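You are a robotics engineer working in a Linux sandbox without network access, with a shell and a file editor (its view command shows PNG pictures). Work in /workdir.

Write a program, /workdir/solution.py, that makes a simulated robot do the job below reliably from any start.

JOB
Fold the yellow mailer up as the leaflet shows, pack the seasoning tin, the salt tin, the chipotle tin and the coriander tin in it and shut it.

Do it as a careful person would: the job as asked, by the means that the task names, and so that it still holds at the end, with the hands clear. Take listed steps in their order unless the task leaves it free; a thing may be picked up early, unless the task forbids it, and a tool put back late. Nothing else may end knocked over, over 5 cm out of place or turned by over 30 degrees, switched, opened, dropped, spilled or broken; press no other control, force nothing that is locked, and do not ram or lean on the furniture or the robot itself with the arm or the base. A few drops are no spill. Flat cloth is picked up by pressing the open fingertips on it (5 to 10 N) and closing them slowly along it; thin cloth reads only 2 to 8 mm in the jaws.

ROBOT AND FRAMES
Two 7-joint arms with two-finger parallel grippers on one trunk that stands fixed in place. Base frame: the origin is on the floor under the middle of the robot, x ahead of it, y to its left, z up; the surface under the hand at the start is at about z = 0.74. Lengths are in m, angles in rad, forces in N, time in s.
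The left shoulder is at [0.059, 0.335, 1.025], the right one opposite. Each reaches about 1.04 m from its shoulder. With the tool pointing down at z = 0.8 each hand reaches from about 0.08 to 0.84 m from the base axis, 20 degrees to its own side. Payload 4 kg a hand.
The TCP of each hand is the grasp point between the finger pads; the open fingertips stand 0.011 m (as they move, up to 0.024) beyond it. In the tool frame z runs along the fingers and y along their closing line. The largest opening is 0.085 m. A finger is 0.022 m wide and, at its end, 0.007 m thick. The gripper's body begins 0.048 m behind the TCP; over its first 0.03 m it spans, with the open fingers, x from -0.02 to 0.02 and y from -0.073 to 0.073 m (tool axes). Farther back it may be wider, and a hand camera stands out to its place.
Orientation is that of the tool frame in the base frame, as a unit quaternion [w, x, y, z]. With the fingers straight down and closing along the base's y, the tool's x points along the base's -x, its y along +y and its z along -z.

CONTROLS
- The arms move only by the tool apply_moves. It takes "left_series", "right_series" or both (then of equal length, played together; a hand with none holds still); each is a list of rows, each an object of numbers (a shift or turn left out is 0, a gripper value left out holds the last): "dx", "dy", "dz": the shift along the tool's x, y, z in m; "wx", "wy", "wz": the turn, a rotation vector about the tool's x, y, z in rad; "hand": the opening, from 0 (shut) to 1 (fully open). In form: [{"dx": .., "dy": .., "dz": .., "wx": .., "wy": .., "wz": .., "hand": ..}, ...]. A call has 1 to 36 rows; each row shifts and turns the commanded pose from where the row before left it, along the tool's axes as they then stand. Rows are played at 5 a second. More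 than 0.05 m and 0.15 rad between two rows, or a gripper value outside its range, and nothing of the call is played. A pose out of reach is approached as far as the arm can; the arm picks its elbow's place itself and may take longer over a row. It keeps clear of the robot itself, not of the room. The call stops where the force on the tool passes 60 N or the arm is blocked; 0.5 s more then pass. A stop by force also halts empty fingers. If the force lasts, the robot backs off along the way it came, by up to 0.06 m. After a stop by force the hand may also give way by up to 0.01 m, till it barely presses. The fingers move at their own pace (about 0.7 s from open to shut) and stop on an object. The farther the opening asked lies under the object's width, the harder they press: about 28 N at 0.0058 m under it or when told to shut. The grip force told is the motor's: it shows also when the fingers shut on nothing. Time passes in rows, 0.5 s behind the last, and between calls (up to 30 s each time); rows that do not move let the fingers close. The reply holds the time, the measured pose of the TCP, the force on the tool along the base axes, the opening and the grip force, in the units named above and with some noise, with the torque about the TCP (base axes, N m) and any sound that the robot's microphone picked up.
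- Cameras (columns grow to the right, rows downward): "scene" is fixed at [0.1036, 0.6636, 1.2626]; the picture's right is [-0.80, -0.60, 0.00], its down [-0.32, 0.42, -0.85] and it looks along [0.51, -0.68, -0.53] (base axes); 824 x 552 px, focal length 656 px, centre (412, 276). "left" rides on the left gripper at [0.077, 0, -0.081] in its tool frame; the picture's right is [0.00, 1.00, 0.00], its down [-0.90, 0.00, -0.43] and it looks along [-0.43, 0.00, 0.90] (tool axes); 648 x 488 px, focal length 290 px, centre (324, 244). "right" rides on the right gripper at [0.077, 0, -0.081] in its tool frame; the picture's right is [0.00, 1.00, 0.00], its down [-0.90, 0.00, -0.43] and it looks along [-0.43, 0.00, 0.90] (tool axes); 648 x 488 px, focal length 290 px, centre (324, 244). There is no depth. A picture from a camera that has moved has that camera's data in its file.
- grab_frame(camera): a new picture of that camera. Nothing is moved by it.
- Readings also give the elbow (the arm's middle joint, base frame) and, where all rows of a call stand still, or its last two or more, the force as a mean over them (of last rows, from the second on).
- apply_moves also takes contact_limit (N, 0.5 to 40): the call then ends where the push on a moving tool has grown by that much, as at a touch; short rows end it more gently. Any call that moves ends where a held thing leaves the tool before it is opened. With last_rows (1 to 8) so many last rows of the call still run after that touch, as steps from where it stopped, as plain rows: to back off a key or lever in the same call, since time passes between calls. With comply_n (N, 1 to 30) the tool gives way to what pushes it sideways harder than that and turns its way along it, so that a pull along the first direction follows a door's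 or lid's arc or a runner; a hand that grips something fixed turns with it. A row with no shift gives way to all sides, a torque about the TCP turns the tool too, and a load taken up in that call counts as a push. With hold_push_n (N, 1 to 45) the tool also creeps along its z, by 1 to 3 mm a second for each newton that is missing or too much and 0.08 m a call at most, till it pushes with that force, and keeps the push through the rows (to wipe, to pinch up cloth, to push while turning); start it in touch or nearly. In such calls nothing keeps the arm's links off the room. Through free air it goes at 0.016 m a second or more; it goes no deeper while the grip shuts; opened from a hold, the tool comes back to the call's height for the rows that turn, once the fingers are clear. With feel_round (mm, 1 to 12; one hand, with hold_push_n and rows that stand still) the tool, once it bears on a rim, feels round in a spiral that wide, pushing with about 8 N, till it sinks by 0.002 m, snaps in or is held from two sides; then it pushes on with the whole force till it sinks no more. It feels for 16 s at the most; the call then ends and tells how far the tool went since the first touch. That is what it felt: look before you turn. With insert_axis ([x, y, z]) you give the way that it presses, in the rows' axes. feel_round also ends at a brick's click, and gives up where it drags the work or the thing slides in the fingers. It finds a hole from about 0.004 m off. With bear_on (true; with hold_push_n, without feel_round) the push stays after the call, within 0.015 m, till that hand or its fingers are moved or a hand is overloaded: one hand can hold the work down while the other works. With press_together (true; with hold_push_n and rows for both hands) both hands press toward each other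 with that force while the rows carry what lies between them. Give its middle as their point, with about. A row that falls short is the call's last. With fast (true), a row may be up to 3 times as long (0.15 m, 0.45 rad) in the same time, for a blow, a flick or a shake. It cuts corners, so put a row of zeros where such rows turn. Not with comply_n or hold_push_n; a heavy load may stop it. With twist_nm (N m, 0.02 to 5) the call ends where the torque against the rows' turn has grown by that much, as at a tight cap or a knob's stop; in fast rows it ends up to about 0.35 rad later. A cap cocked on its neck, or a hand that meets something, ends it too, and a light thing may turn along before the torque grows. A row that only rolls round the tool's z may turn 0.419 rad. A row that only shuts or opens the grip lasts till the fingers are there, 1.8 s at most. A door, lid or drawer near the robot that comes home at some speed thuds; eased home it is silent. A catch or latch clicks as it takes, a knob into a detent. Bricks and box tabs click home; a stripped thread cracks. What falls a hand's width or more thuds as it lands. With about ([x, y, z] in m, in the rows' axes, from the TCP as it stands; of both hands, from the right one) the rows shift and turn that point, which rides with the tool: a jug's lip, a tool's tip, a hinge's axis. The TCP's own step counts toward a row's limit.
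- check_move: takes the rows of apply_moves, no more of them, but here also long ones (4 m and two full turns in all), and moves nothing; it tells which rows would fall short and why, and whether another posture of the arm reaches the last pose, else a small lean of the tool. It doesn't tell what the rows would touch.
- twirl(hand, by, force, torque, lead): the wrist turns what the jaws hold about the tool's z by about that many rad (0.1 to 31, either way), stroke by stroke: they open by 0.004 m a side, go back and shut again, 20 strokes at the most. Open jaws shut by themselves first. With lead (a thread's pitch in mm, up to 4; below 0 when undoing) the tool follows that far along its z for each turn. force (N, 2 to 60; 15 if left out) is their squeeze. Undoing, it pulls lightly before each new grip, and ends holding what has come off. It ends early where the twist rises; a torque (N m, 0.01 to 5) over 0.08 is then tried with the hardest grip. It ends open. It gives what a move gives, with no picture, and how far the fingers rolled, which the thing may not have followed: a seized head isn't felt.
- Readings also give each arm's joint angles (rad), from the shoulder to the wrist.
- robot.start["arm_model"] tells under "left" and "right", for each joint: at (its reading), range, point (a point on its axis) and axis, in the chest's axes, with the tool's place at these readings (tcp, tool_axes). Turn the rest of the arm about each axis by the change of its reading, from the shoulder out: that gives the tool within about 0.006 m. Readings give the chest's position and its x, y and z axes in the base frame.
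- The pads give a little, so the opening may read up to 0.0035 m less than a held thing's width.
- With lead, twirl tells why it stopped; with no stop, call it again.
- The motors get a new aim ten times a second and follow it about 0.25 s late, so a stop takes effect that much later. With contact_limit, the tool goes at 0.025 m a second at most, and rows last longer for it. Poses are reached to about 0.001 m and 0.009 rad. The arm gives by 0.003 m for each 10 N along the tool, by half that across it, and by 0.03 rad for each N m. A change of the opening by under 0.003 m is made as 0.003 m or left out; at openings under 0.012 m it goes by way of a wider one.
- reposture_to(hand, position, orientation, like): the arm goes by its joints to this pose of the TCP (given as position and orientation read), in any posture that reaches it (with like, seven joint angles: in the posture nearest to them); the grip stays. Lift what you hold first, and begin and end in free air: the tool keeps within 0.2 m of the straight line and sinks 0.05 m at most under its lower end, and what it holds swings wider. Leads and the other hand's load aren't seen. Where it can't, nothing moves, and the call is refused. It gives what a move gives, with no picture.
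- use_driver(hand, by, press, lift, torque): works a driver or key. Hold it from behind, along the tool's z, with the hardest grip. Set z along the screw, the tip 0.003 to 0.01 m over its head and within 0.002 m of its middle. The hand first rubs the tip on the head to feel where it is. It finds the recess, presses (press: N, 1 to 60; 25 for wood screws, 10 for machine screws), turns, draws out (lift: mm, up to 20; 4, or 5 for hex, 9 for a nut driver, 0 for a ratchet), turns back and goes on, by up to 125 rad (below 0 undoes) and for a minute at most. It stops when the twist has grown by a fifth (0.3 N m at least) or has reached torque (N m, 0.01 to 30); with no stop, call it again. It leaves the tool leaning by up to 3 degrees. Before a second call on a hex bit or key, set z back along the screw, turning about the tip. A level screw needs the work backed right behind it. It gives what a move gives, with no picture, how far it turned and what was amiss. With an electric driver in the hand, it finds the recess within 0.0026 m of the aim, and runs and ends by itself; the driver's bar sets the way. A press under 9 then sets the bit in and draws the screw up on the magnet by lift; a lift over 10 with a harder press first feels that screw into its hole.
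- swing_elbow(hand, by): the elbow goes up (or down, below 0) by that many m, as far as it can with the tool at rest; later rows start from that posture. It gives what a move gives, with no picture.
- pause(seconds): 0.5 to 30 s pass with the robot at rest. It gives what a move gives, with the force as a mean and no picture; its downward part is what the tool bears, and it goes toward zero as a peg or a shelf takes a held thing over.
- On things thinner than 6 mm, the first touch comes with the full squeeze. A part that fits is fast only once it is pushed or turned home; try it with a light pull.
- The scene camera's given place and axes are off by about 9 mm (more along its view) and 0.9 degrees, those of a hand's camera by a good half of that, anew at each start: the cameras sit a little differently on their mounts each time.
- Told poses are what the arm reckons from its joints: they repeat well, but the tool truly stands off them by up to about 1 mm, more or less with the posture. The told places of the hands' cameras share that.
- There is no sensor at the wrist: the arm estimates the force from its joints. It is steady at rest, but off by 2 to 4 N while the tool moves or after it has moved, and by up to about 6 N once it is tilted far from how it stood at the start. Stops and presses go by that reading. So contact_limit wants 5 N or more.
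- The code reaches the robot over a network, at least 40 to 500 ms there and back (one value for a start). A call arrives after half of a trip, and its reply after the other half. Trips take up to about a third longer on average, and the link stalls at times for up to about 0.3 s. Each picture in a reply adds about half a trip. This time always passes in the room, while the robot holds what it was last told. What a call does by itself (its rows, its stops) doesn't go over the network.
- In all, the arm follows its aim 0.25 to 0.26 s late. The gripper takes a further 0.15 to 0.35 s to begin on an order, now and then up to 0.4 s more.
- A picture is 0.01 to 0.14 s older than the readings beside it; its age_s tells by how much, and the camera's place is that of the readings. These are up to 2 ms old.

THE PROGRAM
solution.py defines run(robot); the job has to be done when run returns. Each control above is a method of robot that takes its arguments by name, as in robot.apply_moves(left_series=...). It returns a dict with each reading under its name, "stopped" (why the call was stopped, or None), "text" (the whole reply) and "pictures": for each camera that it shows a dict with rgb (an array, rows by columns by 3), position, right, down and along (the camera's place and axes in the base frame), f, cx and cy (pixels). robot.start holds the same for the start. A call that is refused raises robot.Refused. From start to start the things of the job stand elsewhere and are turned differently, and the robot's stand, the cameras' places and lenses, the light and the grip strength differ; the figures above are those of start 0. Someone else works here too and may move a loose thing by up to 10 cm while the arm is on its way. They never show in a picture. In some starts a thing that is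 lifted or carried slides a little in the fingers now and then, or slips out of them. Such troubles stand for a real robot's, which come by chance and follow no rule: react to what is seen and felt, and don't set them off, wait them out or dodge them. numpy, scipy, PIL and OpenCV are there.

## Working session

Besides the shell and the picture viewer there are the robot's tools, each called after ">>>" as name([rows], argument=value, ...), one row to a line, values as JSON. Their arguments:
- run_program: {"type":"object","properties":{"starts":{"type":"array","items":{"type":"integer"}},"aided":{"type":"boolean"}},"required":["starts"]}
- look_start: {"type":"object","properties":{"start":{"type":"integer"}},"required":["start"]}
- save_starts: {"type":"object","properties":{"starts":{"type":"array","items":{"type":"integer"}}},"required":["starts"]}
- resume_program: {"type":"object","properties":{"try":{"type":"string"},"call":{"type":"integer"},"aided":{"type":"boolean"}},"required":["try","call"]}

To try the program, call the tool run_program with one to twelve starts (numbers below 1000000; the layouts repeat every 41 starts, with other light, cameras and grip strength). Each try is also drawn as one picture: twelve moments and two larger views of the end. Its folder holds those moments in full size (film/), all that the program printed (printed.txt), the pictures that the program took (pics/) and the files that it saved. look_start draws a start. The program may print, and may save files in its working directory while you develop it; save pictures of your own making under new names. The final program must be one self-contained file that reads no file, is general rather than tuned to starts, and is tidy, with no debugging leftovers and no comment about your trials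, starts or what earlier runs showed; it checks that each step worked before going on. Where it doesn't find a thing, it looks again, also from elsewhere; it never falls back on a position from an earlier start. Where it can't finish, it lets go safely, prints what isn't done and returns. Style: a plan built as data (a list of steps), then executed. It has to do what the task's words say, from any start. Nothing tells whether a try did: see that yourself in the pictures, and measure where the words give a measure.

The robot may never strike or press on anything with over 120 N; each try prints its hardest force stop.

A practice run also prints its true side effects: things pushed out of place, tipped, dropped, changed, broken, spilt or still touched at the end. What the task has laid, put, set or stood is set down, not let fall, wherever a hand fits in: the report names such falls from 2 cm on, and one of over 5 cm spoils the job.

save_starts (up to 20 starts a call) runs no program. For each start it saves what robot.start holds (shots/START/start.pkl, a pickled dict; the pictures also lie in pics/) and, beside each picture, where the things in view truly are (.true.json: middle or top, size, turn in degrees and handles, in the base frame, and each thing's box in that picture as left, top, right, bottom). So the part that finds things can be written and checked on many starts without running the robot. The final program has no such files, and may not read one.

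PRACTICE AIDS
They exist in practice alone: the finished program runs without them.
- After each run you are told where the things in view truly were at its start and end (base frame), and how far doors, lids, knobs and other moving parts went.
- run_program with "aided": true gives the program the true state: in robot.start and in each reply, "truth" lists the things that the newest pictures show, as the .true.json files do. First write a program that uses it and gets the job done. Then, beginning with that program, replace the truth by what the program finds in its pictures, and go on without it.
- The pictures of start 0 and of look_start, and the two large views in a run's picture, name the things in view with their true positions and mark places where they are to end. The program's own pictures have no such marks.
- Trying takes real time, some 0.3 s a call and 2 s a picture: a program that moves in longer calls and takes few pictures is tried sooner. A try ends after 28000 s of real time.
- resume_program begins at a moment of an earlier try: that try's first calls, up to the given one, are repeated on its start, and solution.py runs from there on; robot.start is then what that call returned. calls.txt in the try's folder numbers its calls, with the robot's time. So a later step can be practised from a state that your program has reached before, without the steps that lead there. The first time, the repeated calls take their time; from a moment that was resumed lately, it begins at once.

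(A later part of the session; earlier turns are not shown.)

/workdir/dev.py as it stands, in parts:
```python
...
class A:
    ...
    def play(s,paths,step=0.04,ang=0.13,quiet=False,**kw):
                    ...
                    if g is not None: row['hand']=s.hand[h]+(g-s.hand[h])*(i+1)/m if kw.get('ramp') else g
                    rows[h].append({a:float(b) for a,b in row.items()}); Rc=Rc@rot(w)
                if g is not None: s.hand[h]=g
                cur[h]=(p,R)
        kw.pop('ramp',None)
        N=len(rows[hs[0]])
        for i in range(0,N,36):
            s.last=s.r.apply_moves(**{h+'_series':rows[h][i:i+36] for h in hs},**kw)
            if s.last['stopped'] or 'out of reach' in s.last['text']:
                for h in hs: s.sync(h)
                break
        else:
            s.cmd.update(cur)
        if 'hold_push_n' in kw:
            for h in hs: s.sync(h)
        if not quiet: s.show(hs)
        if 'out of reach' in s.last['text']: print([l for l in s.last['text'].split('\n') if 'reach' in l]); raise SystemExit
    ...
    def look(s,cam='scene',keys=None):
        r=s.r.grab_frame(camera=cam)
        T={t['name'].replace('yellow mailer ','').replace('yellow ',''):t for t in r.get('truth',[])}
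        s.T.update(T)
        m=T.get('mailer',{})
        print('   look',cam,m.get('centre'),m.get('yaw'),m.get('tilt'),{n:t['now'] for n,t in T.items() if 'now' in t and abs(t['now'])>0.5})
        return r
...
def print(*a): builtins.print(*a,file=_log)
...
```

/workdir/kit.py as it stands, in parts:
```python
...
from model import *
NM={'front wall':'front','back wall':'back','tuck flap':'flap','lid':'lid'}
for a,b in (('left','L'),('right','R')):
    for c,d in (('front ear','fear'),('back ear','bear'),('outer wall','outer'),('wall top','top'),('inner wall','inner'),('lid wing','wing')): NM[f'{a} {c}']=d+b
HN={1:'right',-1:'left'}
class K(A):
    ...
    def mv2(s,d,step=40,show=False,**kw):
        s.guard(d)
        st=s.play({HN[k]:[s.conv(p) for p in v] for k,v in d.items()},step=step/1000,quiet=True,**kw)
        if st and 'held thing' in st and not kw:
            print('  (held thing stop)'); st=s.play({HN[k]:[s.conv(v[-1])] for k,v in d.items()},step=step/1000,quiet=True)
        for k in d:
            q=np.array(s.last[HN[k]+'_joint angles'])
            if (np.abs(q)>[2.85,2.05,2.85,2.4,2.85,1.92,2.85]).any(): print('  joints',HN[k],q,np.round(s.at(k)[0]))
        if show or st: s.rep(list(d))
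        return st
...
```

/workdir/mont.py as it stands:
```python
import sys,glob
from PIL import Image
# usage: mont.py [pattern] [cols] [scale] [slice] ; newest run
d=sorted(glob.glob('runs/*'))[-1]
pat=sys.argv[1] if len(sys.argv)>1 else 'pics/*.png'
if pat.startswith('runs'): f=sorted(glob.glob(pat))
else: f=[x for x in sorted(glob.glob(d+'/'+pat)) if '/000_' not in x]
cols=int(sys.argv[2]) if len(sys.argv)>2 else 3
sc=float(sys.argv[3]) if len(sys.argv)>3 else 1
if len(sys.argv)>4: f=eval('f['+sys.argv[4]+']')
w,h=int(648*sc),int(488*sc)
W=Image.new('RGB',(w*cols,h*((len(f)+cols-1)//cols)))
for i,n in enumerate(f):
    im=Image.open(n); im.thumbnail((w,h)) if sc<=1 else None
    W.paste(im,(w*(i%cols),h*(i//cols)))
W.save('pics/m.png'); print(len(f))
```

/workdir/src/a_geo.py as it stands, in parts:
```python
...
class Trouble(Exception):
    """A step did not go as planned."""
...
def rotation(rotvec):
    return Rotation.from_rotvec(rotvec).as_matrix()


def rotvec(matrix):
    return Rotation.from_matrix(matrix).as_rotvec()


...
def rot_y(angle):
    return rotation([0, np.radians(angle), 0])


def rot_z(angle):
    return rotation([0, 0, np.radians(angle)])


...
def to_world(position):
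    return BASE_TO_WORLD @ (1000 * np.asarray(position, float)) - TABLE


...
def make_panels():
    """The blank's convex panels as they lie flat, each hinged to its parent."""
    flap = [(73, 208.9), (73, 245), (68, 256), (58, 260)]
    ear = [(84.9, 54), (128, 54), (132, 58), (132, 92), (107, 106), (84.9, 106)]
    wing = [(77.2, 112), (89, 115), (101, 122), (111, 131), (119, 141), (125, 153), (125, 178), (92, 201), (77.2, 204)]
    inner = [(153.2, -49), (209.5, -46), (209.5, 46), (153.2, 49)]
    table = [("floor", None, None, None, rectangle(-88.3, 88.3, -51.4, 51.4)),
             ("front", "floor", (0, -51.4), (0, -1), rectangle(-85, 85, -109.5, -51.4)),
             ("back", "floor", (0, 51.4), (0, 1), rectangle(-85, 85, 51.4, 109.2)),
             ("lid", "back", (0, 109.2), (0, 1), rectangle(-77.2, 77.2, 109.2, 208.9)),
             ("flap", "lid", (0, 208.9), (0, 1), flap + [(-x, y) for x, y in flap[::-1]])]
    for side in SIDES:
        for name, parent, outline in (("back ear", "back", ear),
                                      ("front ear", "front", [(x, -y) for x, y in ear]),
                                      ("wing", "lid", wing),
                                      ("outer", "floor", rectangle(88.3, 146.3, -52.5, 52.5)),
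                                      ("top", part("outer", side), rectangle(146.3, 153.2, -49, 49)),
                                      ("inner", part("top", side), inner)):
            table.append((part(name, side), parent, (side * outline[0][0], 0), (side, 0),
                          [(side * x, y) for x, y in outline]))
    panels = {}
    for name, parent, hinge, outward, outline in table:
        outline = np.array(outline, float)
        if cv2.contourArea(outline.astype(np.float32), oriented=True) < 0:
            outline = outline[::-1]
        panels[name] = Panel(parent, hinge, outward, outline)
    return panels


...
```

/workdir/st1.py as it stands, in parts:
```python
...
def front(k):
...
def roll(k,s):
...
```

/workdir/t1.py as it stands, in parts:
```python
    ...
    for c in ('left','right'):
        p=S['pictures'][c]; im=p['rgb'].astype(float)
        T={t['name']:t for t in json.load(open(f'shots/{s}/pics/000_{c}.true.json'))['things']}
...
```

```bash
cd /workdir && cat > src/b_arms.py <<'E'


# ---------------------------------------------------------------- the arms

Pose = namedtuple("Pose", "tip axes gap")
FULL_GAP = 85
ELBOW_OUT = [-0.3, 0.5, -0.8, 1.5, 0.35, 1.4, 2.6]


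def tool(side, yaw, azimuth=0, lean=0):
    """Fingers down. Yaw 0 has the camera inward, 90 in front. Azimuth 0 leans the hand outward, 90 ahead."""
    if side == LEFT:
        yaw, azimuth = 180 - yaw, 180 - azimuth
    return rot_z(azimuth) @ rot_y(lean) @ rot_z(yaw - azimuth) @ np.diag([-1.0, 1.0, -1.0])


def pose(side, x, y, z, yaw=0, azimuth=0, lean=0, gap=0):
    return Pose(vec(side * x, y, z), tool(side, yaw, azimuth, lean), gap)


def shifted(p, x=0, y=0, z=0):
    return p._replace(tip=p.tip + vec(x, y, z))


def drawn_back(p, distance):
    return p._replace(tip=p.tip - distance * p.axes[:, 2])


def fingertips(gap):
    """From the TCP to the middle between the fingertips, in the tool's axes."""
    return vec(0, 0, np.sqrt(57.5 ** 2 - (gap / 2 - 5.7) ** 2) - 33)


def tcp(p):
    return p.tip - p.axes @ fingertips(p.gap)


class Arms:
    """Moves the fingertips through poses in the world and keeps the newest readings."""

    def __init__(self, robot):
        self.robot = robot
        self.reply = robot.start
        self.clicks = 0
        self.aim = {side: self.measured(side) for side in SIDES}

    def call(self, control, **arguments):
        reply = getattr(self.robot, control)(**arguments)
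        self.clicks += "click" in reply["text"]
        if "left_position" in reply:
            self.reply = reply
        return reply

    def measured(self, side):
        reading = lambda name: self.reply[f"{NAME[side]}_{name}"]
        axes = BASE_TO_WORLD @ Rotation.from_quat(np.roll(reading("orientation"), -1)).as_matrix()
        gap = min(1000 * reading("finger_gap"), FULL_GAP)
        return Pose(to_world(reading("position")) + axes @ fingertips(gap), axes, gap)

    def force(self, side):
        return BASE_TO_WORLD @ vec(*self.reply[f"{NAME[side]}_force"])

    def adopt(self, side):
        """Takes the measured pose for the commanded one, as the robot does after a stop."""
        now, gap = self.measured(side), self.aim[side].gap
        self.aim[side] = Pose(tcp(now) + now.axes @ fingertips(gap), now.axes, gap)

    def wait(self, seconds):
        self.call("pause", seconds=seconds)

    def divide(self, paths, step, ramp):
        """The paths as rows of poses no farther apart than step."""
        rows, last = [], {side: self.aim[side] for side in paths}
        for goals in zip(*paths.values()):
            goals = dict(zip(paths, goals))
            turns = {side: rotvec(last[side].axes.T @ goals[side].axes) for side in paths}
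            length = max(max(np.linalg.norm(tcp(goals[side]) - tcp(last[side])) / step,
                             np.linalg.norm(turns[side]) / 0.13) for side in paths)
            count = max(1, int(np.ceil(length - 1e-6)))
            for share in np.arange(1, count + 1) / count:
                row = {}
                for side, goal in goals.items():
                    start = last[side]
                    axes = start.axes @ rotation(share * turns[side])
                    gap = start.gap + share * (goal.gap - start.gap) if ramp else goal.gap
                    row[side] = Pose(tcp(start) + share * (tcp(goal) - tcp(start)) + axes @ fingertips(gap), axes, gap)
                rows.append(row)
            last = goals
        return rows

    def series(self, side, rows):
        series, last = [], self.aim[side]
        for row in rows:
            goal = row[side]
            shift = last.axes.T @ (tcp(goal) - tcp(last)) / 1000
            values = [*shift, *rotvec(last.axes.T @ goal.axes), np.clip(goal.gap / FULL_GAP, 0, 1)]
            series.append(dict(zip(("dx", "dy", "dz", "wx", "wy", "wz", "hand"), map(float, values))))
            last = goal
        return series

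    def move(self, paths, step=40, ramp=False, **options):
        """Plays paths = {side: poses}. Returns whether a touch that the options asked for ended them."""
        rows = self.divide(paths, step, ramp)
        while rows:
            played = rows[:36]
            reply = self.call("apply_moves", **options,
                              **{f"{NAME[side]}_series": self.series(side, played) for side in paths})
            stop = reply["stopped"]
            if stop:
                number = re.search(r"stopped in row (\d+)", reply["text"])
                played = played[:max(1, int(number.group(1)))] if number else played
            self.aim.update(played[-1])
            rows = rows[len(played):]
            missed = [side for side in paths if np.linalg.norm(tcp(self.measured(side)) - tcp(self.aim[side])) > 6]
            short = "out of reach" in reply["text"]
            if stop or short:
                for side in paths:
                    self.adopt(side)
            if stop and "held thing" in stop:
                rows = self.divide({side: [played[-1][side]] for side in paths}, step, ramp) + rows
            elif stop and "as was asked" in stop:
                return True
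            elif stop or (short and missed):
                raise Trouble(stop or "a pose is out of reach")
        return False

    def reposture(self, side, goal):
        """Goes to a pose in free air by the joints, so that the elbow is out and the wrist unwound."""
        position = BASE_TO_WORLD.T @ (tcp(goal) + TABLE) / 1000
        orientation = np.roll(Rotation.from_matrix(BASE_TO_WORLD.T @ goal.axes).as_quat(), 1)
        try:
            self.call("reposture_to", hand=NAME[side], position=position.tolist(),
                      orientation=orientation.tolist(), like=ELBOW_OUT)
        except self.robot.Refused:
            return False
        self.adopt(side)
        return True
E
cat > build.sh <<'E'
#!/bin/bash
cd /workdir; cat src/[a-z]_*.py > final.py; python3 -c "import final"
E
chmod +x build.sh; ./build.sh
cat > rec.py <<'E'
"""dev: records every picture with the truth, logs calls"""
import pickle, builtins, numpy as np
_log=open('log.txt','w',buffering=1)
def log(*a): builtins.print(*a,file=_log)
NM={'front wall':'front','back wall':'back','tuck flap':'flap','lid':'lid'}
for a in ('left','right'):
    for c,d in (('front ear','front ear'),('back ear','back ear'),('outer wall','outer'),('wall top','top'),('inner wall','inner'),('lid wing','wing')): NM[f'{a} {c}']=f'{a} {d}'
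class Rec:
    def __init__(s,r): s.r=r; s.start=r.start; s.Refused=r.Refused; s.n=0; s.T={}; s.label=''; s.shots=[]; s.take(r.start)
    def take(s,x):
        s.fresh={t['name'].replace('yellow mailer ','').replace('yellow ',''):t for t in x.get('truth',[]) or []}
        s.T.update(s.fresh)
    def __getattr__(s,n):
        f=getattr(s.r,n)
        def g(**kw):
            try: x=f(**kw)
            except s.Refused as e: log('   REFUSED',n,str(e)[:200]); raise
            s.n+=1
            for l in x['text'].split('\n'):
                if any(k in l for k in('heard','stopped in','out of reach','leant')): log(f'   *** #{s.n}',l[:170])
            if n=='grab_frame':
                s.take(x); p=dict(x['pictures'][kw['camera']]); p.pop('rgb')
                s.shots.append(dict(n=s.n,cam=kw['camera'],pic=p,truth=s.fresh,label=s.label,reply={k:v for k,v in x.items() if k not in('pictures','truth')}))
                pickle.dump(s.shots,open('shots.pkl','wb'))
            return x
        return g
E
cat > solution.py <<'E'
import sys; sys.path.insert(0,'/workdir')
from final import *
from rec import *
def run(robot):
    r=Rec(robot); a=Arms(r)
    q=lambda:log(*[a.reply[NAME[s]+'_joint angles'] for s in SIDES],*[np.round(to_world(a.reply[NAME[s]+'_elbow'])) for s in SIDES])
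    a.move({s:[Pose(vec(*a.aim[s].tip[:2],340),a.aim[s].axes,0)] for s in SIDES}); q()
    for s in sorted(SIDES,key=lambda s:-s*a.aim[s].tip[0]): log(a.reposture(s,pose(s,220,400,330,80)))
    q()
    for v in ((220,330,320,80),(340,520,320,60),(260,450,300,0),(220,500,280,-70),(330,430,280,-150),(260,450,300,-30),(200,440,200,85,0,20)):
        a.move({s:[pose(s,*v)] for s in SIDES}); q()
        for s in SIDES: a.call('grab_frame',camera=NAME[s])
E
```

```text
(no output)
```

>>> run_program(starts=[1,4,8,16,28], aided=true)

```text
start 1: the program ran to its end; ended at 46 s after 24 calls; force stops 0; side effects: none; picture: runs/052_start1/film.png
truly, at the start (base frame, m): yellow mailer middle [0.418, -0.128, 0.741], turned -72.0 degrees; seasoning tin middle [0.628, 0.095, 0.749], turned -106.0 degrees; yellow mailer inside top [0.422, -0.127, 0.743], turned -72.0 degrees; salt tin middle [0.424, 0.151, 0.749], turned -144.0 degrees; chipotle tin middle [0.404, -0.397, 0.749], turned 105.0 degrees; coriander tin middle [0.541, -0.418, 0.749], turned 114.0 degrees; yellow mailer left wall top middle [0.371, 0.014, 0.741], turned to -0.0 degrees (shut 90.0, open 0.0); yellow mailer left outer wall middle [0.381, -0.016, 0.741], turned to -0.0 degrees (shut 90.0, open 0.0); yellow mailer left inner wall middle [0.361, 0.044, 0.741], turned to -0.0 degrees (shut 90.0, open 0.0); yellow mailer left back ear middle [0.459, -0.001, 0.741], turned to 0.0 degrees (shut 90.0, open 0.0); yellow mailer left front ear middle [0.309, -0.051, 0.741], turned to -0.0 degrees (shut 90.0, open 0.0); yellow mailer left lid wing middle [0.539, 0.016, 0.741], turned to 0.0 degrees (shut 90.0, open 0.0); yellow mailer back wall middle [0.495, -0.102, 0.741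], turned to -0.0 degrees (shut 90.0, open 0.0); yellow mailer front wall middle [0.342, -0.153, 0.741], turned to 0.0 degrees (shut 90.0, open 0.0); yellow mailer lid middle [0.569, -0.077, 0.741], turned to -0.0 degrees (shut 90.0, open 0.0); yellow mailer right outer wall middle [0.455, -0.239, 0.741], turned to -0.0 degrees (shut 90.0, open 0.0)
truly, at the end (base frame, m): yellow mailer middle [0.418, -0.128, 0.741], turned -72.0 degrees; seasoning tin middle [0.628, 0.095, 0.749], turned -106.0 degrees; yellow mailer inside top [0.422, -0.127, 0.743], turned -72.0 degrees; salt tin middle [0.424, 0.151, 0.749], turned -144.0 degrees; chipotle tin middle [0.404, -0.397, 0.749], turned 105.0 degrees; coriander tin middle [0.541, -0.418, 0.749], turned 114.0 degrees; yellow mailer right outer wall middle [0.455, -0.239, 0.741], turned to -0.0 degrees (shut 90.0, open 0.0); yellow mailer right wall top middle [0.465, -0.27, 0.741], turned to -0.0 degrees (shut 90.0, open 0.0); yellow mailer right front ear middle [0.377, -0.255, 0.741], turned to -0.0 degrees (shut 90.0, open 0.0); yellow mailer right back ear middle [0.527, -0.205, 0.741], turned to 0.0 degrees (shut 90.0, open 0.0); yellow mailer right inner wall middle [0.475, -0.3, 0.741], turned to -0.0 degrees (shut 90.0, open 0.0); yellow mailer front wall middle [0.342, -0.153, 0.741], turned to 0.0 degrees (shut 90.0, open 0.0); yellow mailer back wall middle [0.495, -0.102, 0.741], turned to -0.0 degrees (shut 90.0, open 0.0); yellow mailer right lid wing middle [0.601, -0.17, 0.741], turned to 0.0 degrees (shut 90.0, open 0.0); yellow mailer left inner wall middle [0.361, 0.044, 0.741], turned to -0.0 degrees (shut 90.0, open 0.0); yellow mailer lid middle [0.569, -0.077, 0.741], turned to -0.0 degrees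 (shut 90.0, open 0.0)
truly, parts that move: yellow mailer left wall top turns from 90 (shut) to 0 (open) degrees: -0 at the start, -0 to -0 on the way, -0 at the end; yellow mailer left outer wall turns from 90 (shut) to 0 (open) degrees: -0 at the start, -0 to -0 on the way, -0 at the end; yellow mailer left inner wall turns from 90 (shut) to 0 (open) degrees: -0 at the start, -0 to -0 on the way, -0 at the end; yellow mailer left back ear turns from 90 (shut) to 0 (open) degrees: 0 at the start, 0 to 0 on the way, 0 at the end; yellow mailer left front ear turns from 90 (shut) to 0 (open) degrees: -0 at the start, -0 to -0 on the way, -0 at the end; yellow mailer left lid wing turns from 90 (shut) to 0 (open) degrees: 0 at the start, 0 to 0 on the way, 0 at the end; yellow mailer back wall turns from 90 (shut) to 0 (open) degrees: -0 at the start, -0 to -0 on the way, -0 at the end; yellow mailer front wall turns from 90 (shut) to 0 (open) degrees: 0 at the start, 0 to 0 on the way, 0 at the end

start 4: the program ran to its end; ended at 27 s after 24 calls; force stops 0; side effects: none; picture: runs/052_start4/film.png
truly, at the start (base frame, m): yellow mailer middle [0.323, 0.076, 0.741], turned -101.0 degrees; seasoning tin middle [0.401, 0.327, 0.749], turned 63.0 degrees; yellow mailer inside top [0.326, 0.075, 0.743], turned -101.0 degrees; salt tin middle [0.527, 0.253, 0.749], turned -177.0 degrees; chipotle tin middle [0.326, -0.233, 0.749], turned 168.0 degrees; coriander tin middle [0.52, -0.125, 0.749], turned -82.0 degrees; yellow mailer right lid wing middle [0.462, -0.05, 0.741], turned to 0.0 degrees (shut 90.0, open 0.0); yellow mailer left back ear middle [0.42, 0.167, 0.741], turned to 0.0 degrees (shut 90.0, open 0.0); yellow mailer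 left lid wing middle [0.498, 0.143, 0.741], turned to 0.0 degrees (shut 90.0, open 0.0); yellow mailer left inner wall middle [0.356, 0.254, 0.741], turned to -0.0 degrees (shut 90.0, open 0.0); yellow mailer tuck flap middle [0.553, 0.033, 0.741], turned to -0.0 degrees (shut 90.0, open 0.0); yellow mailer right back ear middle [0.381, -0.044, 0.741], turned to 0.0 degrees (shut 90.0, open 0.0); yellow mailer left wall top middle [0.35, 0.223, 0.741], turned to -0.0 degrees (shut 90.0, open 0.0); yellow mailer left outer wall middle [0.344, 0.191, 0.741], turned to -0.0 degrees (shut 90.0, open 0.0); yellow mailer lid middle [0.479, 0.047, 0.741], turned to -0.0 degrees (shut 90.0, open 0.0); leaflet middle [0.716, 0.084, 0.873], turned -97.0 degrees
truly, at the end (base frame, m): yellow mailer middle [0.323, 0.076, 0.741], turned -101.0 degrees; seasoning tin middle [0.401, 0.327, 0.749], turned 63.0 degrees; yellow mailer inside top [0.326, 0.075, 0.743], turned -101.0 degrees; salt tin middle [0.527, 0.253, 0.749], turned -177.0 degrees; chipotle tin middle [0.326, -0.233, 0.749], turned 168.0 degrees; coriander tin middle [0.52, -0.125, 0.749], turned -82.0 degrees; yellow mailer left back ear middle [0.42, 0.167, 0.741], turned to 0.0 degrees (shut 90.0, open 0.0); yellow mailer left lid wing middle [0.498, 0.143, 0.741], turned to 0.0 degrees (shut 90.0, open 0.0); yellow mailer left wall top middle [0.35, 0.223, 0.741], turned to -0.0 degrees (shut 90.0, open 0.0); yellow mailer left inner wall middle [0.356, 0.254, 0.741], turned to -0.0 degrees (shut 90.0, open 0.0); yellow mailer left outer wall middle [0.344, 0.191, 0.741], turned to -0.0 degrees (shut 90.0, open 0.0); yellow mailer back wall middle [0.402, 0.061, 0.741], turned to -0.0 degrees (shut 90.0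, open 0.0); yellow mailer right lid wing middle [0.462, -0.05, 0.741], turned to 0.0 degrees (shut 90.0, open 0.0); yellow mailer lid middle [0.479, 0.047, 0.741], turned to -0.0 degrees (shut 90.0, open 0.0); yellow mailer right back ear middle [0.381, -0.044, 0.741], turned to 0.0 degrees (shut 90.0, open 0.0); yellow mailer left front ear middle [0.264, 0.196, 0.741], turned to -0.0 degrees (shut 90.0, open 0.0)
truly, parts that move: yellow mailer right lid wing turns from 90 (shut) to 0 (open) degrees: 0 at the start, 0 to 0 on the way, 0 at the end; yellow mailer left back ear turns from 90 (shut) to 0 (open) degrees: 0 at the start, 0 to 0 on the way, 0 at the end; yellow mailer left lid wing turns from 90 (shut) to 0 (open) degrees: 0 at the start, 0 to 0 on the way, 0 at the end; yellow mailer left inner wall turns from 90 (shut) to 0 (open) degrees: -0 at the start, -0 to -0 on the way, -0 at the end; yellow mailer tuck flap turns from 90 (shut) to 0 (open) degrees: -0 at the start, -0 to -0 on the way, -0 at the end; yellow mailer right back ear turns from 90 (shut) to 0 (open) degrees: 0 at the start, 0 to 0 on the way, 0 at the end; yellow mailer left wall top turns from 90 (shut) to 0 (open) degrees: -0 at the start, -0 to -0 on the way, -0 at the end; yellow mailer left outer wall turns from 90 (shut) to 0 (open) degrees: -0 at the start, -0 to -0 on the way, -0 at the end

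start 8: the program ran to its end; ended at 27 s after 24 calls; force stops 0; side effects: none; picture: runs/052_start8/film.png
truly, at the start (base frame, m): yellow mailer middle [0.535, -0.083, 0.741], turned 116.0 degrees; seasoning tin middle [0.814, 0.284, 0.749], turned 123.0 degrees; yellow mailer inside top [0.531, -0.085, 0.743], turned 116.0 degrees; salt tin middle [0.531, 0.213, 0.749], turned 97.0 degrees; chipotle tin middle [0.494, -0.323, 0.749], turned -141.0 degrees; coriander tin middle [0.668, -0.367, 0.749], turned -134.0 degrees; yellow mailer right front ear middle [0.558, 0.048, 0.741], turned to -0.0 degrees (shut 90.0, open 0.0); yellow mailer right inner wall middle [0.454, 0.079, 0.741], turned to 0.0 degrees (shut 90.0, open 0.0); yellow mailer right wall top middle [0.468, 0.051, 0.741], turned to -0.0 degrees (shut 90.0, open 0.0); yellow mailer left back ear middle [0.512, -0.214, 0.741], turned to 0.0 degrees (shut 90.0, open 0.0); yellow mailer right outer wall middle [0.482, 0.022, 0.741], turned to -0.0 degrees (shut 90.0, open 0.0); yellow mailer left lid wing middle [0.435, -0.242, 0.741], turned to 0.0 degrees (shut 90.0, open 0.0); yellow mailer left inner wall middle [0.616, -0.245, 0.741], turned to -0.0 degrees (shut 90.0, open 0.0); yellow mailer left wall top middle [0.602, -0.217, 0.741], turned to -0.0 degrees (shut 90.0, open 0.0); yellow mailer left outer wall middle [0.587, -0.188, 0.741], turned to -0.0 degrees (shut 90.0, open 0.0); yellow mailer front wall middle [0.607, -0.047, 0.741], turned to 0.0 degrees (shut 90.0, open 0.0)
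truly, at the end (base frame, m): yellow mailer middle [0.535, -0.083, 0.741], turned 116.0 degrees; seasoning tin middle [0.814, 0.284, 0.749], turned 123.0 degrees; yellow mailer inside top [0.531, -0.085, 0.743], turned 116.0 degrees; salt tin middle [0.531, 0.213, 0.749], turned 97.0 degrees; chipotle tin middle [0.494, -0.323, 0.749], turned -141.0 degrees; coriander tin middle [0.668, -0.367, 0.749], turned -134.0 degrees; yellow mailer left lid wing middle [0.435, -0.242, 0.741], turned to 0.0 degrees (shut 90.0, open 0.0); yellow mailer lid middle [0.392, -0.154, 0.741], turned to -0.0 degrees (shut 90.0, open 0.0); yellow mailer left back ear middle [0.512, -0.214, 0.741], turned to 0.0 degrees (shut 90.0, open 0.0); yellow mailer back wall middle [0.463, -0.119, 0.741], turned to -0.0 degrees (shut 90.0, open 0.0); yellow mailer tuck flap middle [0.325, -0.187, 0.741], turned to -0.0 degrees (shut 90.0, open 0.0); yellow mailer right inner wall middle [0.454, 0.079, 0.741], turned to 0.0 degrees (shut 90.0, open 0.0); yellow mailer left outer wall middle [0.587, -0.188, 0.741], turned to -0.0 degrees (shut 90.0, open 0.0); yellow mailer right wall top middle [0.468, 0.051, 0.741], turned to -0.0 degrees (shut 90.0, open 0.0); yellow mailer left wall top middle [0.602, -0.217, 0.741], turned to -0.0 degrees (shut 90.0, open 0.0); yellow mailer right lid wing middle [0.348, -0.066, 0.741], turned to 0.0 degrees (shut 90.0, open 0.0)
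truly, parts that move: yellow mailer right front ear turns from 90 (shut) to 0 (open) degrees: -0 at the start, -0 to -0 on the way, -0 at the end; yellow mailer right inner wall turns from 90 (shut) to 0 (open) degrees: 0 at the start, 0 to 0 on the way, 0 at the end; yellow mailer right wall top turns from 90 (shut) to 0 (open) degrees: -0 at the start, -0 to -0 on the way, -0 at the end; yellow mailer left back ear turns from 90 (shut) to 0 (open) degrees: 0 at the start, 0 to 0 on the way, 0 at the end; yellow mailer right outer wall turns from 90 (shut) to 0 (open) degrees: -0 at the start, -0 to -0 on the way, -0 at the end; yellow mailer left lid wing turns from 90 (shut) to 0 (open) degrees: 0 at the start, 0 to 0 on the way, 0 at the end; yellow mailer left inner wall turns from 90 (shut) to 0 (open) degrees: -0 at the start, -0 to -0 on the way, -0 at the end; yellow mailer left wall top turns from 90 (shut) to 0 (open) degrees: -0 at the start, -0 to -0 on the way, -0 at the end

start 16: the program ran to its end; ended at 32 s after 24 calls; force stops 0; side effects: none; picture: runs/052_start16/film.png
truly, at the start (base frame, m): yellow mailer middle [0.431, -0.007, 0.741], turned 37.0 degrees; seasoning tin middle [0.498, 0.289, 0.749], turned 78.0 degrees; yellow mailer inside top [0.429, -0.004, 0.743], turned 37.0 degrees; salt tin middle [0.573, 0.274, 0.749], turned -7.0 degrees; chipotle tin middle [0.249, -0.219, 0.749], turned 175.0 degrees; coriander tin middle [0.47, -0.218, 0.749], turned -105.0 degrees; yellow mailer right back ear middle [0.47, 0.12, 0.741], turned to 0.0 degrees (shut 90.0, open 0.0); yellow mailer right lid wing middle [0.414, 0.179, 0.741], turned to 0.0 degrees (shut 90.0, open 0.0); yellow mailer right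 inner wall middle [0.576, 0.102, 0.741], turned to -0.0 degrees (shut 90.0, open 0.0); yellow mailer right wall top middle [0.551, 0.083, 0.741], turned to -0.0 degrees (shut 90.0, open 0.0); yellow mailer right outer wall middle [0.525, 0.063, 0.741], turned to -0.0 degrees (shut 90.0, open 0.0); yellow mailer back wall middle [0.383, 0.057, 0.741], turned to -0.0 degrees (shut 90.0, open 0.0); yellow mailer lid middle [0.336, 0.12, 0.741], turned to -0.0 degrees (shut 90.0, open 0.0); leaflet middle [0.747, 0.058, 0.873], turned -81.0 degrees; yellow mailer right front ear middle [0.565, -0.006, 0.741], turned to -0.0 degrees (shut 90.0, open 0.0); yellow mailer left front ear middle [0.393, -0.135, 0.741], turned to -0.0 degrees (shut 90.0, open 0.0)
truly, at the end (base frame, m): yellow mailer middle [0.431, -0.007, 0.741], turned 37.0 degrees; seasoning tin middle [0.498, 0.289, 0.749], turned 78.0 degrees; yellow mailer inside top [0.429, -0.004, 0.743], turned 37.0 degrees; salt tin middle [0.573, 0.274, 0.749], turned -7.0 degrees; chipotle tin middle [0.249, -0.219, 0.749], turned 175.0 degrees; coriander tin middle [0.47, -0.218, 0.749], turned -105.0 degrees; yellow mailer right lid wing middle [0.414, 0.179, 0.741], turned to 0.0 degrees (shut 90.0, open 0.0); yellow mailer left front ear middle [0.393, -0.135, 0.741], turned to -0.0 degrees (shut 90.0, open 0.0); yellow mailer right back ear middle [0.47, 0.12, 0.741], turned to 0.0 degrees (shut 90.0, open 0.0); yellow mailer lid middle [0.336, 0.12, 0.741], turned to -0.0 degrees (shut 90.0, open 0.0); yellow mailer front wall middle [0.48, -0.071, 0.741], turned to 0.0 degrees (shut 90.0, open 0.0); yellow mailer tuck flap middle [0.29, 0.18, 0.741], turned to -0.0 degrees (shut 90.0, open 0.0); yellow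 mailer back wall middle [0.383, 0.057, 0.741], turned to -0.0 degrees (shut 90.0, open 0.0); yellow mailer left outer wall middle [0.337, -0.078, 0.741], turned to -0.0 degrees (shut 90.0, open 0.0); yellow mailer right wall top middle [0.551, 0.083, 0.741], turned to -0.0 degrees (shut 90.0, open 0.0); yellow mailer right outer wall middle [0.525, 0.063, 0.741], turned to -0.0 degrees (shut 90.0, open 0.0)
truly, parts that move: yellow mailer right back ear turns from 90 (shut) to 0 (open) degrees: 0 at the start, 0 to 0 on the way, 0 at the end; yellow mailer right lid wing turns from 90 (shut) to 0 (open) degrees: 0 at the start, 0 to 0 on the way, 0 at the end; yellow mailer right inner wall turns from 90 (shut) to 0 (open) degrees: -0 at the start, -0 to -0 on the way, -0 at the end; yellow mailer right wall top turns from 90 (shut) to 0 (open) degrees: -0 at the start, -0 to -0 on the way, -0 at the end; yellow mailer right outer wall turns from 90 (shut) to 0 (open) degrees: -0 at the start, -0 to -0 on the way, -0 at the end; yellow mailer back wall turns from 90 (shut) to 0 (open) degrees: -0 at the start, -0 to -0 on the way, -0 at the end; yellow mailer lid turns from 90 (shut) to 0 (open) degrees: -0 at the start, -0 to -0 on the way, -0 at the end; yellow mailer right front ear turns from 90 (shut) to 0 (open) degrees: -0 at the start, -0 to -0 on the way, -0 at the end

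start 28: the program ran to its end; ended at 32 s after 24 calls; force stops 0; side effects: none; picture: runs/052_start28/film.png
truly, at the start (base frame, m): yellow mailer middle [0.443, -0.142, 0.741], turned 137.0 degrees; seasoning tin middle [0.466, 0.176, 0.749], turned 62.0 degrees; yellow mailer inside top [0.441, -0.145, 0.743], turned 137.0 degrees; salt tin middle [0.586, 0.263, 0.749], turned -29.0 degrees; chipotle tin middle [0.429, -0.419, 0.749], turned -32.0 degrees; coriander tin middle [0.51, -0.332, 0.749], turned -132.0 degrees; yellow mailer left back ear middle [0.467, -0.273, 0.741], turned to 0.0 degrees (shut 90.0, open 0.0); yellow mailer left lid wing middle [0.405, -0.325, 0.741], turned to 0.0 degrees (shut 90.0, open 0.0); yellow mailer left outer wall middle [0.529, -0.222, 0.741], turned to -0.0 degrees (shut 90.0, open 0.0); yellow mailer left wall top middle [0.552, -0.244, 0.741], turned to -0.0 degrees (shut 90.0, open 0.0); yellow mailer left inner wall middle [0.575, -0.266, 0.741], turned to -0.0 degrees (shut 90.0, open 0.0); yellow mailer back wall middle [0.388, -0.201, 0.741], turned to -0.0 degrees (shut 90.0, open 0.0); yellow mailer lid middle [0.334, -0.258, 0.741], turned to -0.0 degrees (shut 90.0, open 0.0); yellow mailer left front ear middle [0.576, -0.158, 0.741], turned to -0.0 degrees (shut 90.0, open 0.0); yellow mailer tuck flap middle [0.282, -0.313, 0.741], turned to -0.0 degrees (shut 90.0, open 0.0); yellow mailer front wall middle [0.498, -0.083, 0.741], turned to 0.0 degrees (shut 90.0, open 0.0)
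truly, at the end (base frame, m): yellow mailer middle [0.443, -0.142, 0.741], turned 137.0 degrees; seasoning tin middle [0.466, 0.176, 0.749], turned 62.0 degrees; yellow mailer inside top [0.441, -0.145, 0.743], turned 137.0 degrees; salt tin middle [0.586, 0.263, 0.749], turned -29.0 degrees; chipotle tin middle [0.429, -0.419, 0.749], turned -32.0 degrees; coriander tin middle [0.51, -0.332, 0.749], turned -132.0 degrees; yellow mailer back wall middle [0.388, -0.201, 0.741], turned to -0.0 degrees (shut 90.0, open 0.0); yellow mailer left back ear middle [0.467, -0.273, 0.741], turned to 0.0 degrees (shut 90.0, open 0.0); yellow mailer left outer wall middle [0.529, -0.222, 0.741], turned to -0.0 degrees (shut 90.0, open 0.0); yellow mailer left wall top middle [0.552, -0.244, 0.741], turned to -0.0 degrees (shut 90.0, open 0.0); yellow mailer lid middle [0.334, -0.258, 0.741], turned to -0.0 degrees (shut 90.0, open 0.0); yellow mailer left lid wing middle [0.405, -0.325, 0.741], turned to 0.0 degrees (shut 90.0, open 0.0); yellow mailer front wall middle [0.498, -0.083, 0.741], turned to 0.0 degrees (shut 90.0, open 0.0); yellow mailer left front ear middle [0.576, -0.158, 0.741], turned to -0.0 degrees (shut 90.0, open 0.0); yellow mailer left inner wall middle [0.575, -0.266, 0.741], turned to -0.0 degrees (shut 90.0, open 0.0); yellow mailer right back ear middle [0.311, -0.126, 0.741], turned to 0.0 degrees (shut 90.0, open 0.0)
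truly, parts that move: yellow mailer left back ear turns from 90 (shut) to 0 (open) degrees: 0 at the start, 0 to 0 on the way, 0 at the end; yellow mailer left lid wing turns from 90 (shut) to 0 (open) degrees: 0 at the start, 0 to 0 on the way, 0 at the end; yellow mailer left outer wall turns from 90 (shut) to 0 (open) degrees: -0 at the start, -0 to -0 on the way, -0 at the end; yellow mailer left wall top turns from 90 (shut) to 0 (open) degrees: -0 at the start, -0 to -0 on the way, -0 at the end; yellow mailer left inner wall turns from 90 (shut) to 0 (open) degrees: -0 at the start, -0 to -0 on the way, -0 at the end; yellow mailer back wall turns from 90 (shut) to 0 (open) degrees: -0 at the start, -0 to -0 on the way, -0 at the end; yellow mailer lid turns from 90 (shut) to 0 (open) degrees: -0 at the start, -0 to -0 on the way, -0 at the end; yellow mailer left front ear turns from 90 (shut) to 0 (open) degrees: -0 at the start, -0 to -0 on the way, -0 at the end
```

```bash
cd /workdir && cat runs/052_start1/log.txt runs/052_start4/log.txt | cut -c1-200; python3 mont.py 'runs/052_start16/pics/0[0-9][0-9]_[lr]*.png' 4 0.7 '2:'
```

```text
[0.436, 0.272, 0.979, 1.461, -0.225, 1.527, -2.608] [0.728, 0.332, -0.096, 1.269, 0.035, 1.543, 2.321] [287. 171. 689.] [-243.  165.  683.]
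True
True
[-0.38, 0.18, -0.822, 1.566, 0.129, 1.454, 2.519] [-0.405, 0.182, -0.855, 1.569, 0.138, 1.452, 2.51] [363. 123. 700.] [-365.  123.  700.]
[-0.469, -0.042, -0.801, 1.766, -0.033, 1.401, 2.641] [-0.499, -0.038, -0.834, 1.761, -0.028, 1.403, 2.63] [326.  37. 705.] [-326.   38.  705.]
[-0.44, 0.436, -0.681, 1.276, 0.271, 1.522, 2.412] [-0.435, 0.435, -0.665, 1.274, 0.26, 1.522, 2.419] [410. 215. 668.] [-409.  215.  668.]
[-0.218, 0.25, -0.515, 1.545, 0.129, 1.381, 1.26] [-0.209, 0.25, -0.503, 1.543, 0.126, 1.382, 1.267] [358. 157. 693.] [-357.  158.  693.]
[0.054, 0.374, -0.281, 1.417, 0.108, 1.367, 0.005] [0.061, 0.375, -0.269, 1.414, 0.101, 1.372, 0.01] [327. 212. 677.] [-326.  213.  677.]
[0.0, 0.155, 0.007, 1.693, -0.002, 1.286, -1.044] [0.01, 0.159, 0.017, 1.688, -0.002, 1.293, -1.045] [335. 125. 701.] [-335.  127.  700.]
[-0.061, 0.225, -0.298, 1.555, 0.068, 1.37, 0.803] [-0.049, 0.227, -0.291, 1.548, 0.073, 1.377, 0.799] [341. 151. 695.] [-340.  153.  695.]
[-0.534, 0.382, -0.763, 1.861, -0.101, 0.932, 2.929] [-0.529, 0.386, -0.759, 1.855, -0.099, 0.935, 2.929] [414. 188. 677.] [-414.  190.  676.]
[0.073, 0.536, -0.628, 1.042, 0.305, 1.646, 2.536] [-0.38, 0.389, -0.867, 1.325, 0.297, 1.56, 2.69] [321. 272. 648.] [-395.  201.  676.]
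True
True
[-0.403, 0.178, -0.85, 1.571, 0.134, 1.449, 2.513] [-0.421, 0.194, -0.883, 1.562, 0.148, 1.459, 2.494] [364. 121. 700.] [-368.  127.  699.]
[-0.49, -0.035, -0.829, 1.758, -0.026, 1.41, 2.627] [-0.531, -0.042, -0.862, 1.763, -0.031, 1.403, 2.639] [327.  39. 705.] [-325.   37.  705.]
[-0.424, 0.433, -0.656, 1.272, 0.258, 1.525, 2.414] [-0.45, 0.435, -0.689, 1.281, 0.267, 1.517, 2.417] [407. 215. 668.] [-412.  213.  668.]
[-0.202, 0.251, -0.494, 1.543, 0.126, 1.384, 1.264] [-0.225, 0.25, -0.524, 1.546, 0.129, 1.377, 1.262] [356. 158. 693.] [-359.  157.  693.]
[0.066, 0.377, -0.262, 1.412, 0.098, 1.372, 0.012] [0.051, 0.375, -0.286, 1.417, 0.106, 1.367, 0.005] [325. 213. 677.] [-328.  212.  677.]
[0.016, 0.161, 0.026, 1.689, -0.007, 1.293, -1.042] [-0.005, 0.159, 0.002, 1.688, -0.002, 1.292, -1.04] [334. 128. 700.] [-336.  127.  700.]
[-0.089, 0.232, -0.339, 1.548, 0.08, 1.377, 0.791] [-0.105, 0.23, -0.361, 1.55, 0.086, 1.374, 0.785] [344. 154. 695.] [-346.  153.  695.]
[-0.536, 0.386, -0.768, 1.855, -0.093, 0.935, 2.92] [-0.55, 0.393, -0.787, 1.857, -0.091, 0.93, 2.918] [415. 189. 676.] [-418.  190.  675.]
14
```

View /workdir/pics/m.png

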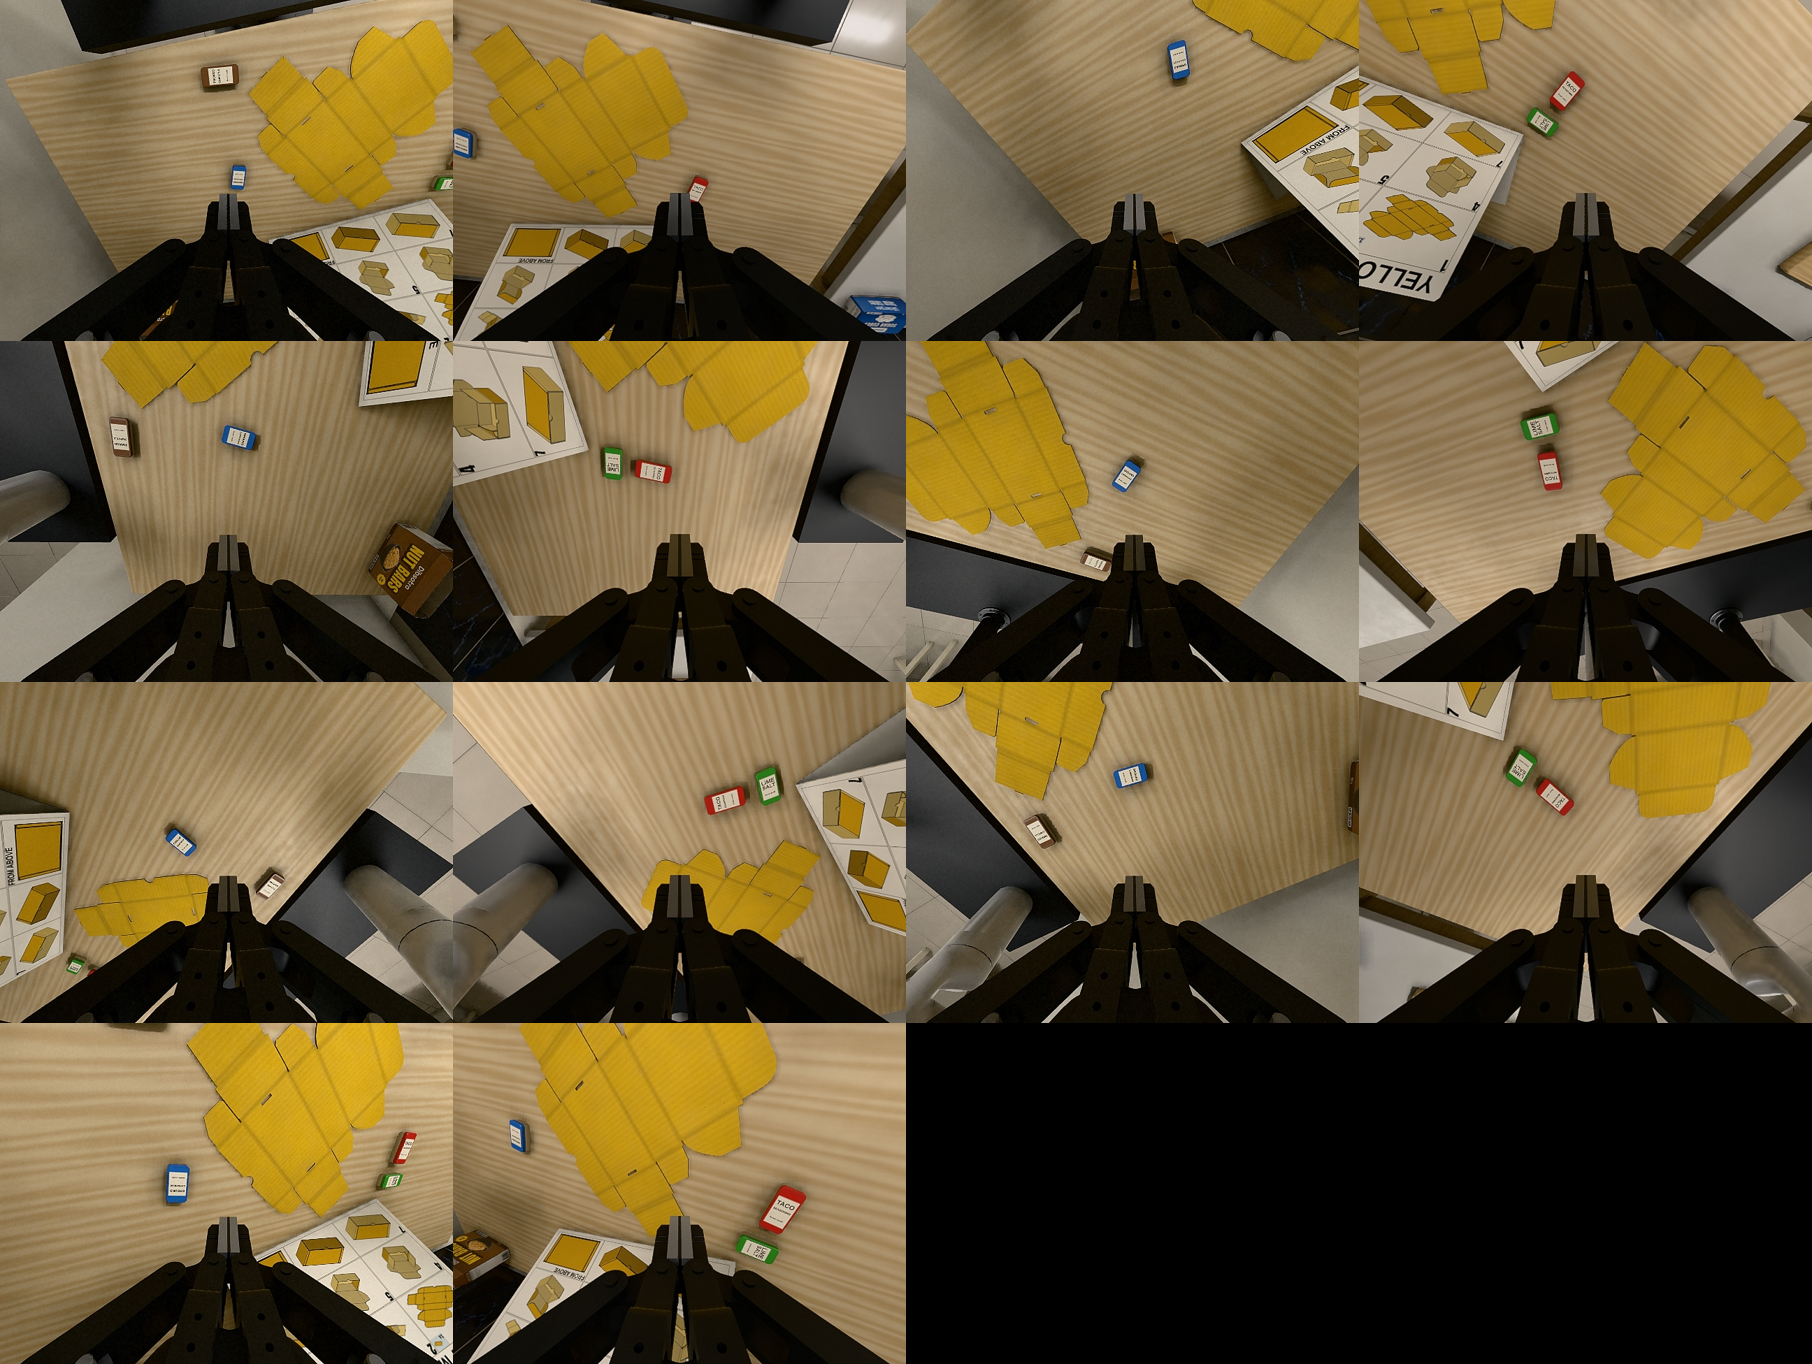

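```bash
cd /workdir
cat > data.py <<'E'
import pickle,glob,numpy as np,json
from PIL import Image
def load(d):
    S=pickle.load(open(d+'/shots.pkl','rb'))
    F=[f for f in sorted(glob.glob(d+'/pics/*.png'),key=lambda f:int(f.split('/')[-1].split('_')[0])) if '/000_' not in f and not f.endswith('_scene.png')]
    S=[s for s in S if s['cam']!='scene']
    F=F[-len(S):]
    for s,f in zip(S,F): s['pic']['rgb']=np.array(Image.open(f).convert('RGB')); s['file']=f; s['side']=1 if s['cam']=='right' else -1
    return S
def fine_place(T):
    """mailer place from truth, refined by the parts' pivots"""
    m=T['mailer']; X,Y,yaw=-m['centre'][1]*1000,m['centre'][0]*1000,m['yaw']+90
    return np.array([X,Y,(yaw+180)%360-180])
E
python3 - <<'E'
from data import *
from final import *
for d in sorted(glob.glob('runs/052_*')):
    S=load(d)
    for side in SIDES:
        out=[]
        for s in S:
            if s['side']!=side: continue
            im=s['pic']['rgb'][::4,::4].reshape(-1,3).astype(float)+1
            m=(im[:,2]/im[:,0]>.42)&(im[:,2]/im[:,0]<.8)&(im[:,0]>80)
            c=np.median(im[m],0); out.append('%3.0f/%.2f/%.2f'%(c[0],c[1]/c[0],c[2]/c[0]))
        print(d[-7:],side,*out)
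print({k:v for k,v in S[0]['truth'].items() if 'now' not in v and 'tin' not in k})
E
```

```text
_start1 1 148/0.88/0.64 142/0.87/0.63 144/0.87/0.62 151/0.87/0.64 144/0.88/0.65 128/0.87/0.62 144/0.88/0.65
_start1 -1 154/0.88/0.64 168/0.88/0.64 143/0.88/0.64 155/0.88/0.66 147/0.88/0.65 154/0.88/0.65 149/0.89/0.66
start16 1 149/0.85/0.60 143/0.85/0.59 139/0.85/0.60 148/0.85/0.59 151/0.85/0.60 147/0.85/0.61 174/0.85/0.61
start16 -1 155/0.84/0.61 159/0.84/0.62 152/0.84/0.61 151/0.85/0.62 166/0.84/0.62 151/0.83/0.60 167/0.84/0.60
start28 1 147/0.84/0.63 159/0.84/0.63 152/0.84/0.62 155/0.85/0.65 158/0.85/0.65 140/0.84/0.62 182/0.85/0.64
start28 -1 177/0.90/0.71 180/0.89/0.72 156/0.90/0.71 182/0.91/0.74 170/0.91/0.72 157/0.90/0.71 178/0.90/0.72
_start4 1 198/0.85/0.61 197/0.85/0.60 191/0.86/0.61 188/0.86/0.61 206/0.86/0.61 172/0.86/0.62 201/0.86/0.60
_start4 -1 211/0.88/0.65 218/0.89/0.66 218/0.88/0.64 227/0.88/0.66 216/0.88/0.66 229/0.88/0.64 225/0.88/0.64
_start8 1 187/0.85/0.63 197/0.86/0.62 179/0.86/0.65 191/0.85/0.62 208/0.85/0.64 183/0.85/0.62 207/0.84/0.60
_start8 -1 175/0.86/0.62 203/0.84/0.60 185/0.84/0.60 192/0.85/0.64 197/0.85/0.61 191/0.86/0.62 200/0.84/0.61
{'mailer': {'name': 'yellow mailer', 'centre': [0.535, -0.083, 0.741], 'size': [0.176, 0.103, 0.003], 'yaw': 116.0, 'tilt': 0, 'foot_top_z': [0.74, 0.743]}, 'inside': {'name': 'yellow mailer inside', 'top': [0.531, -0.085, 0.743], 'size': [0.132, 0.076], 'yaw': 116.0}}
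```

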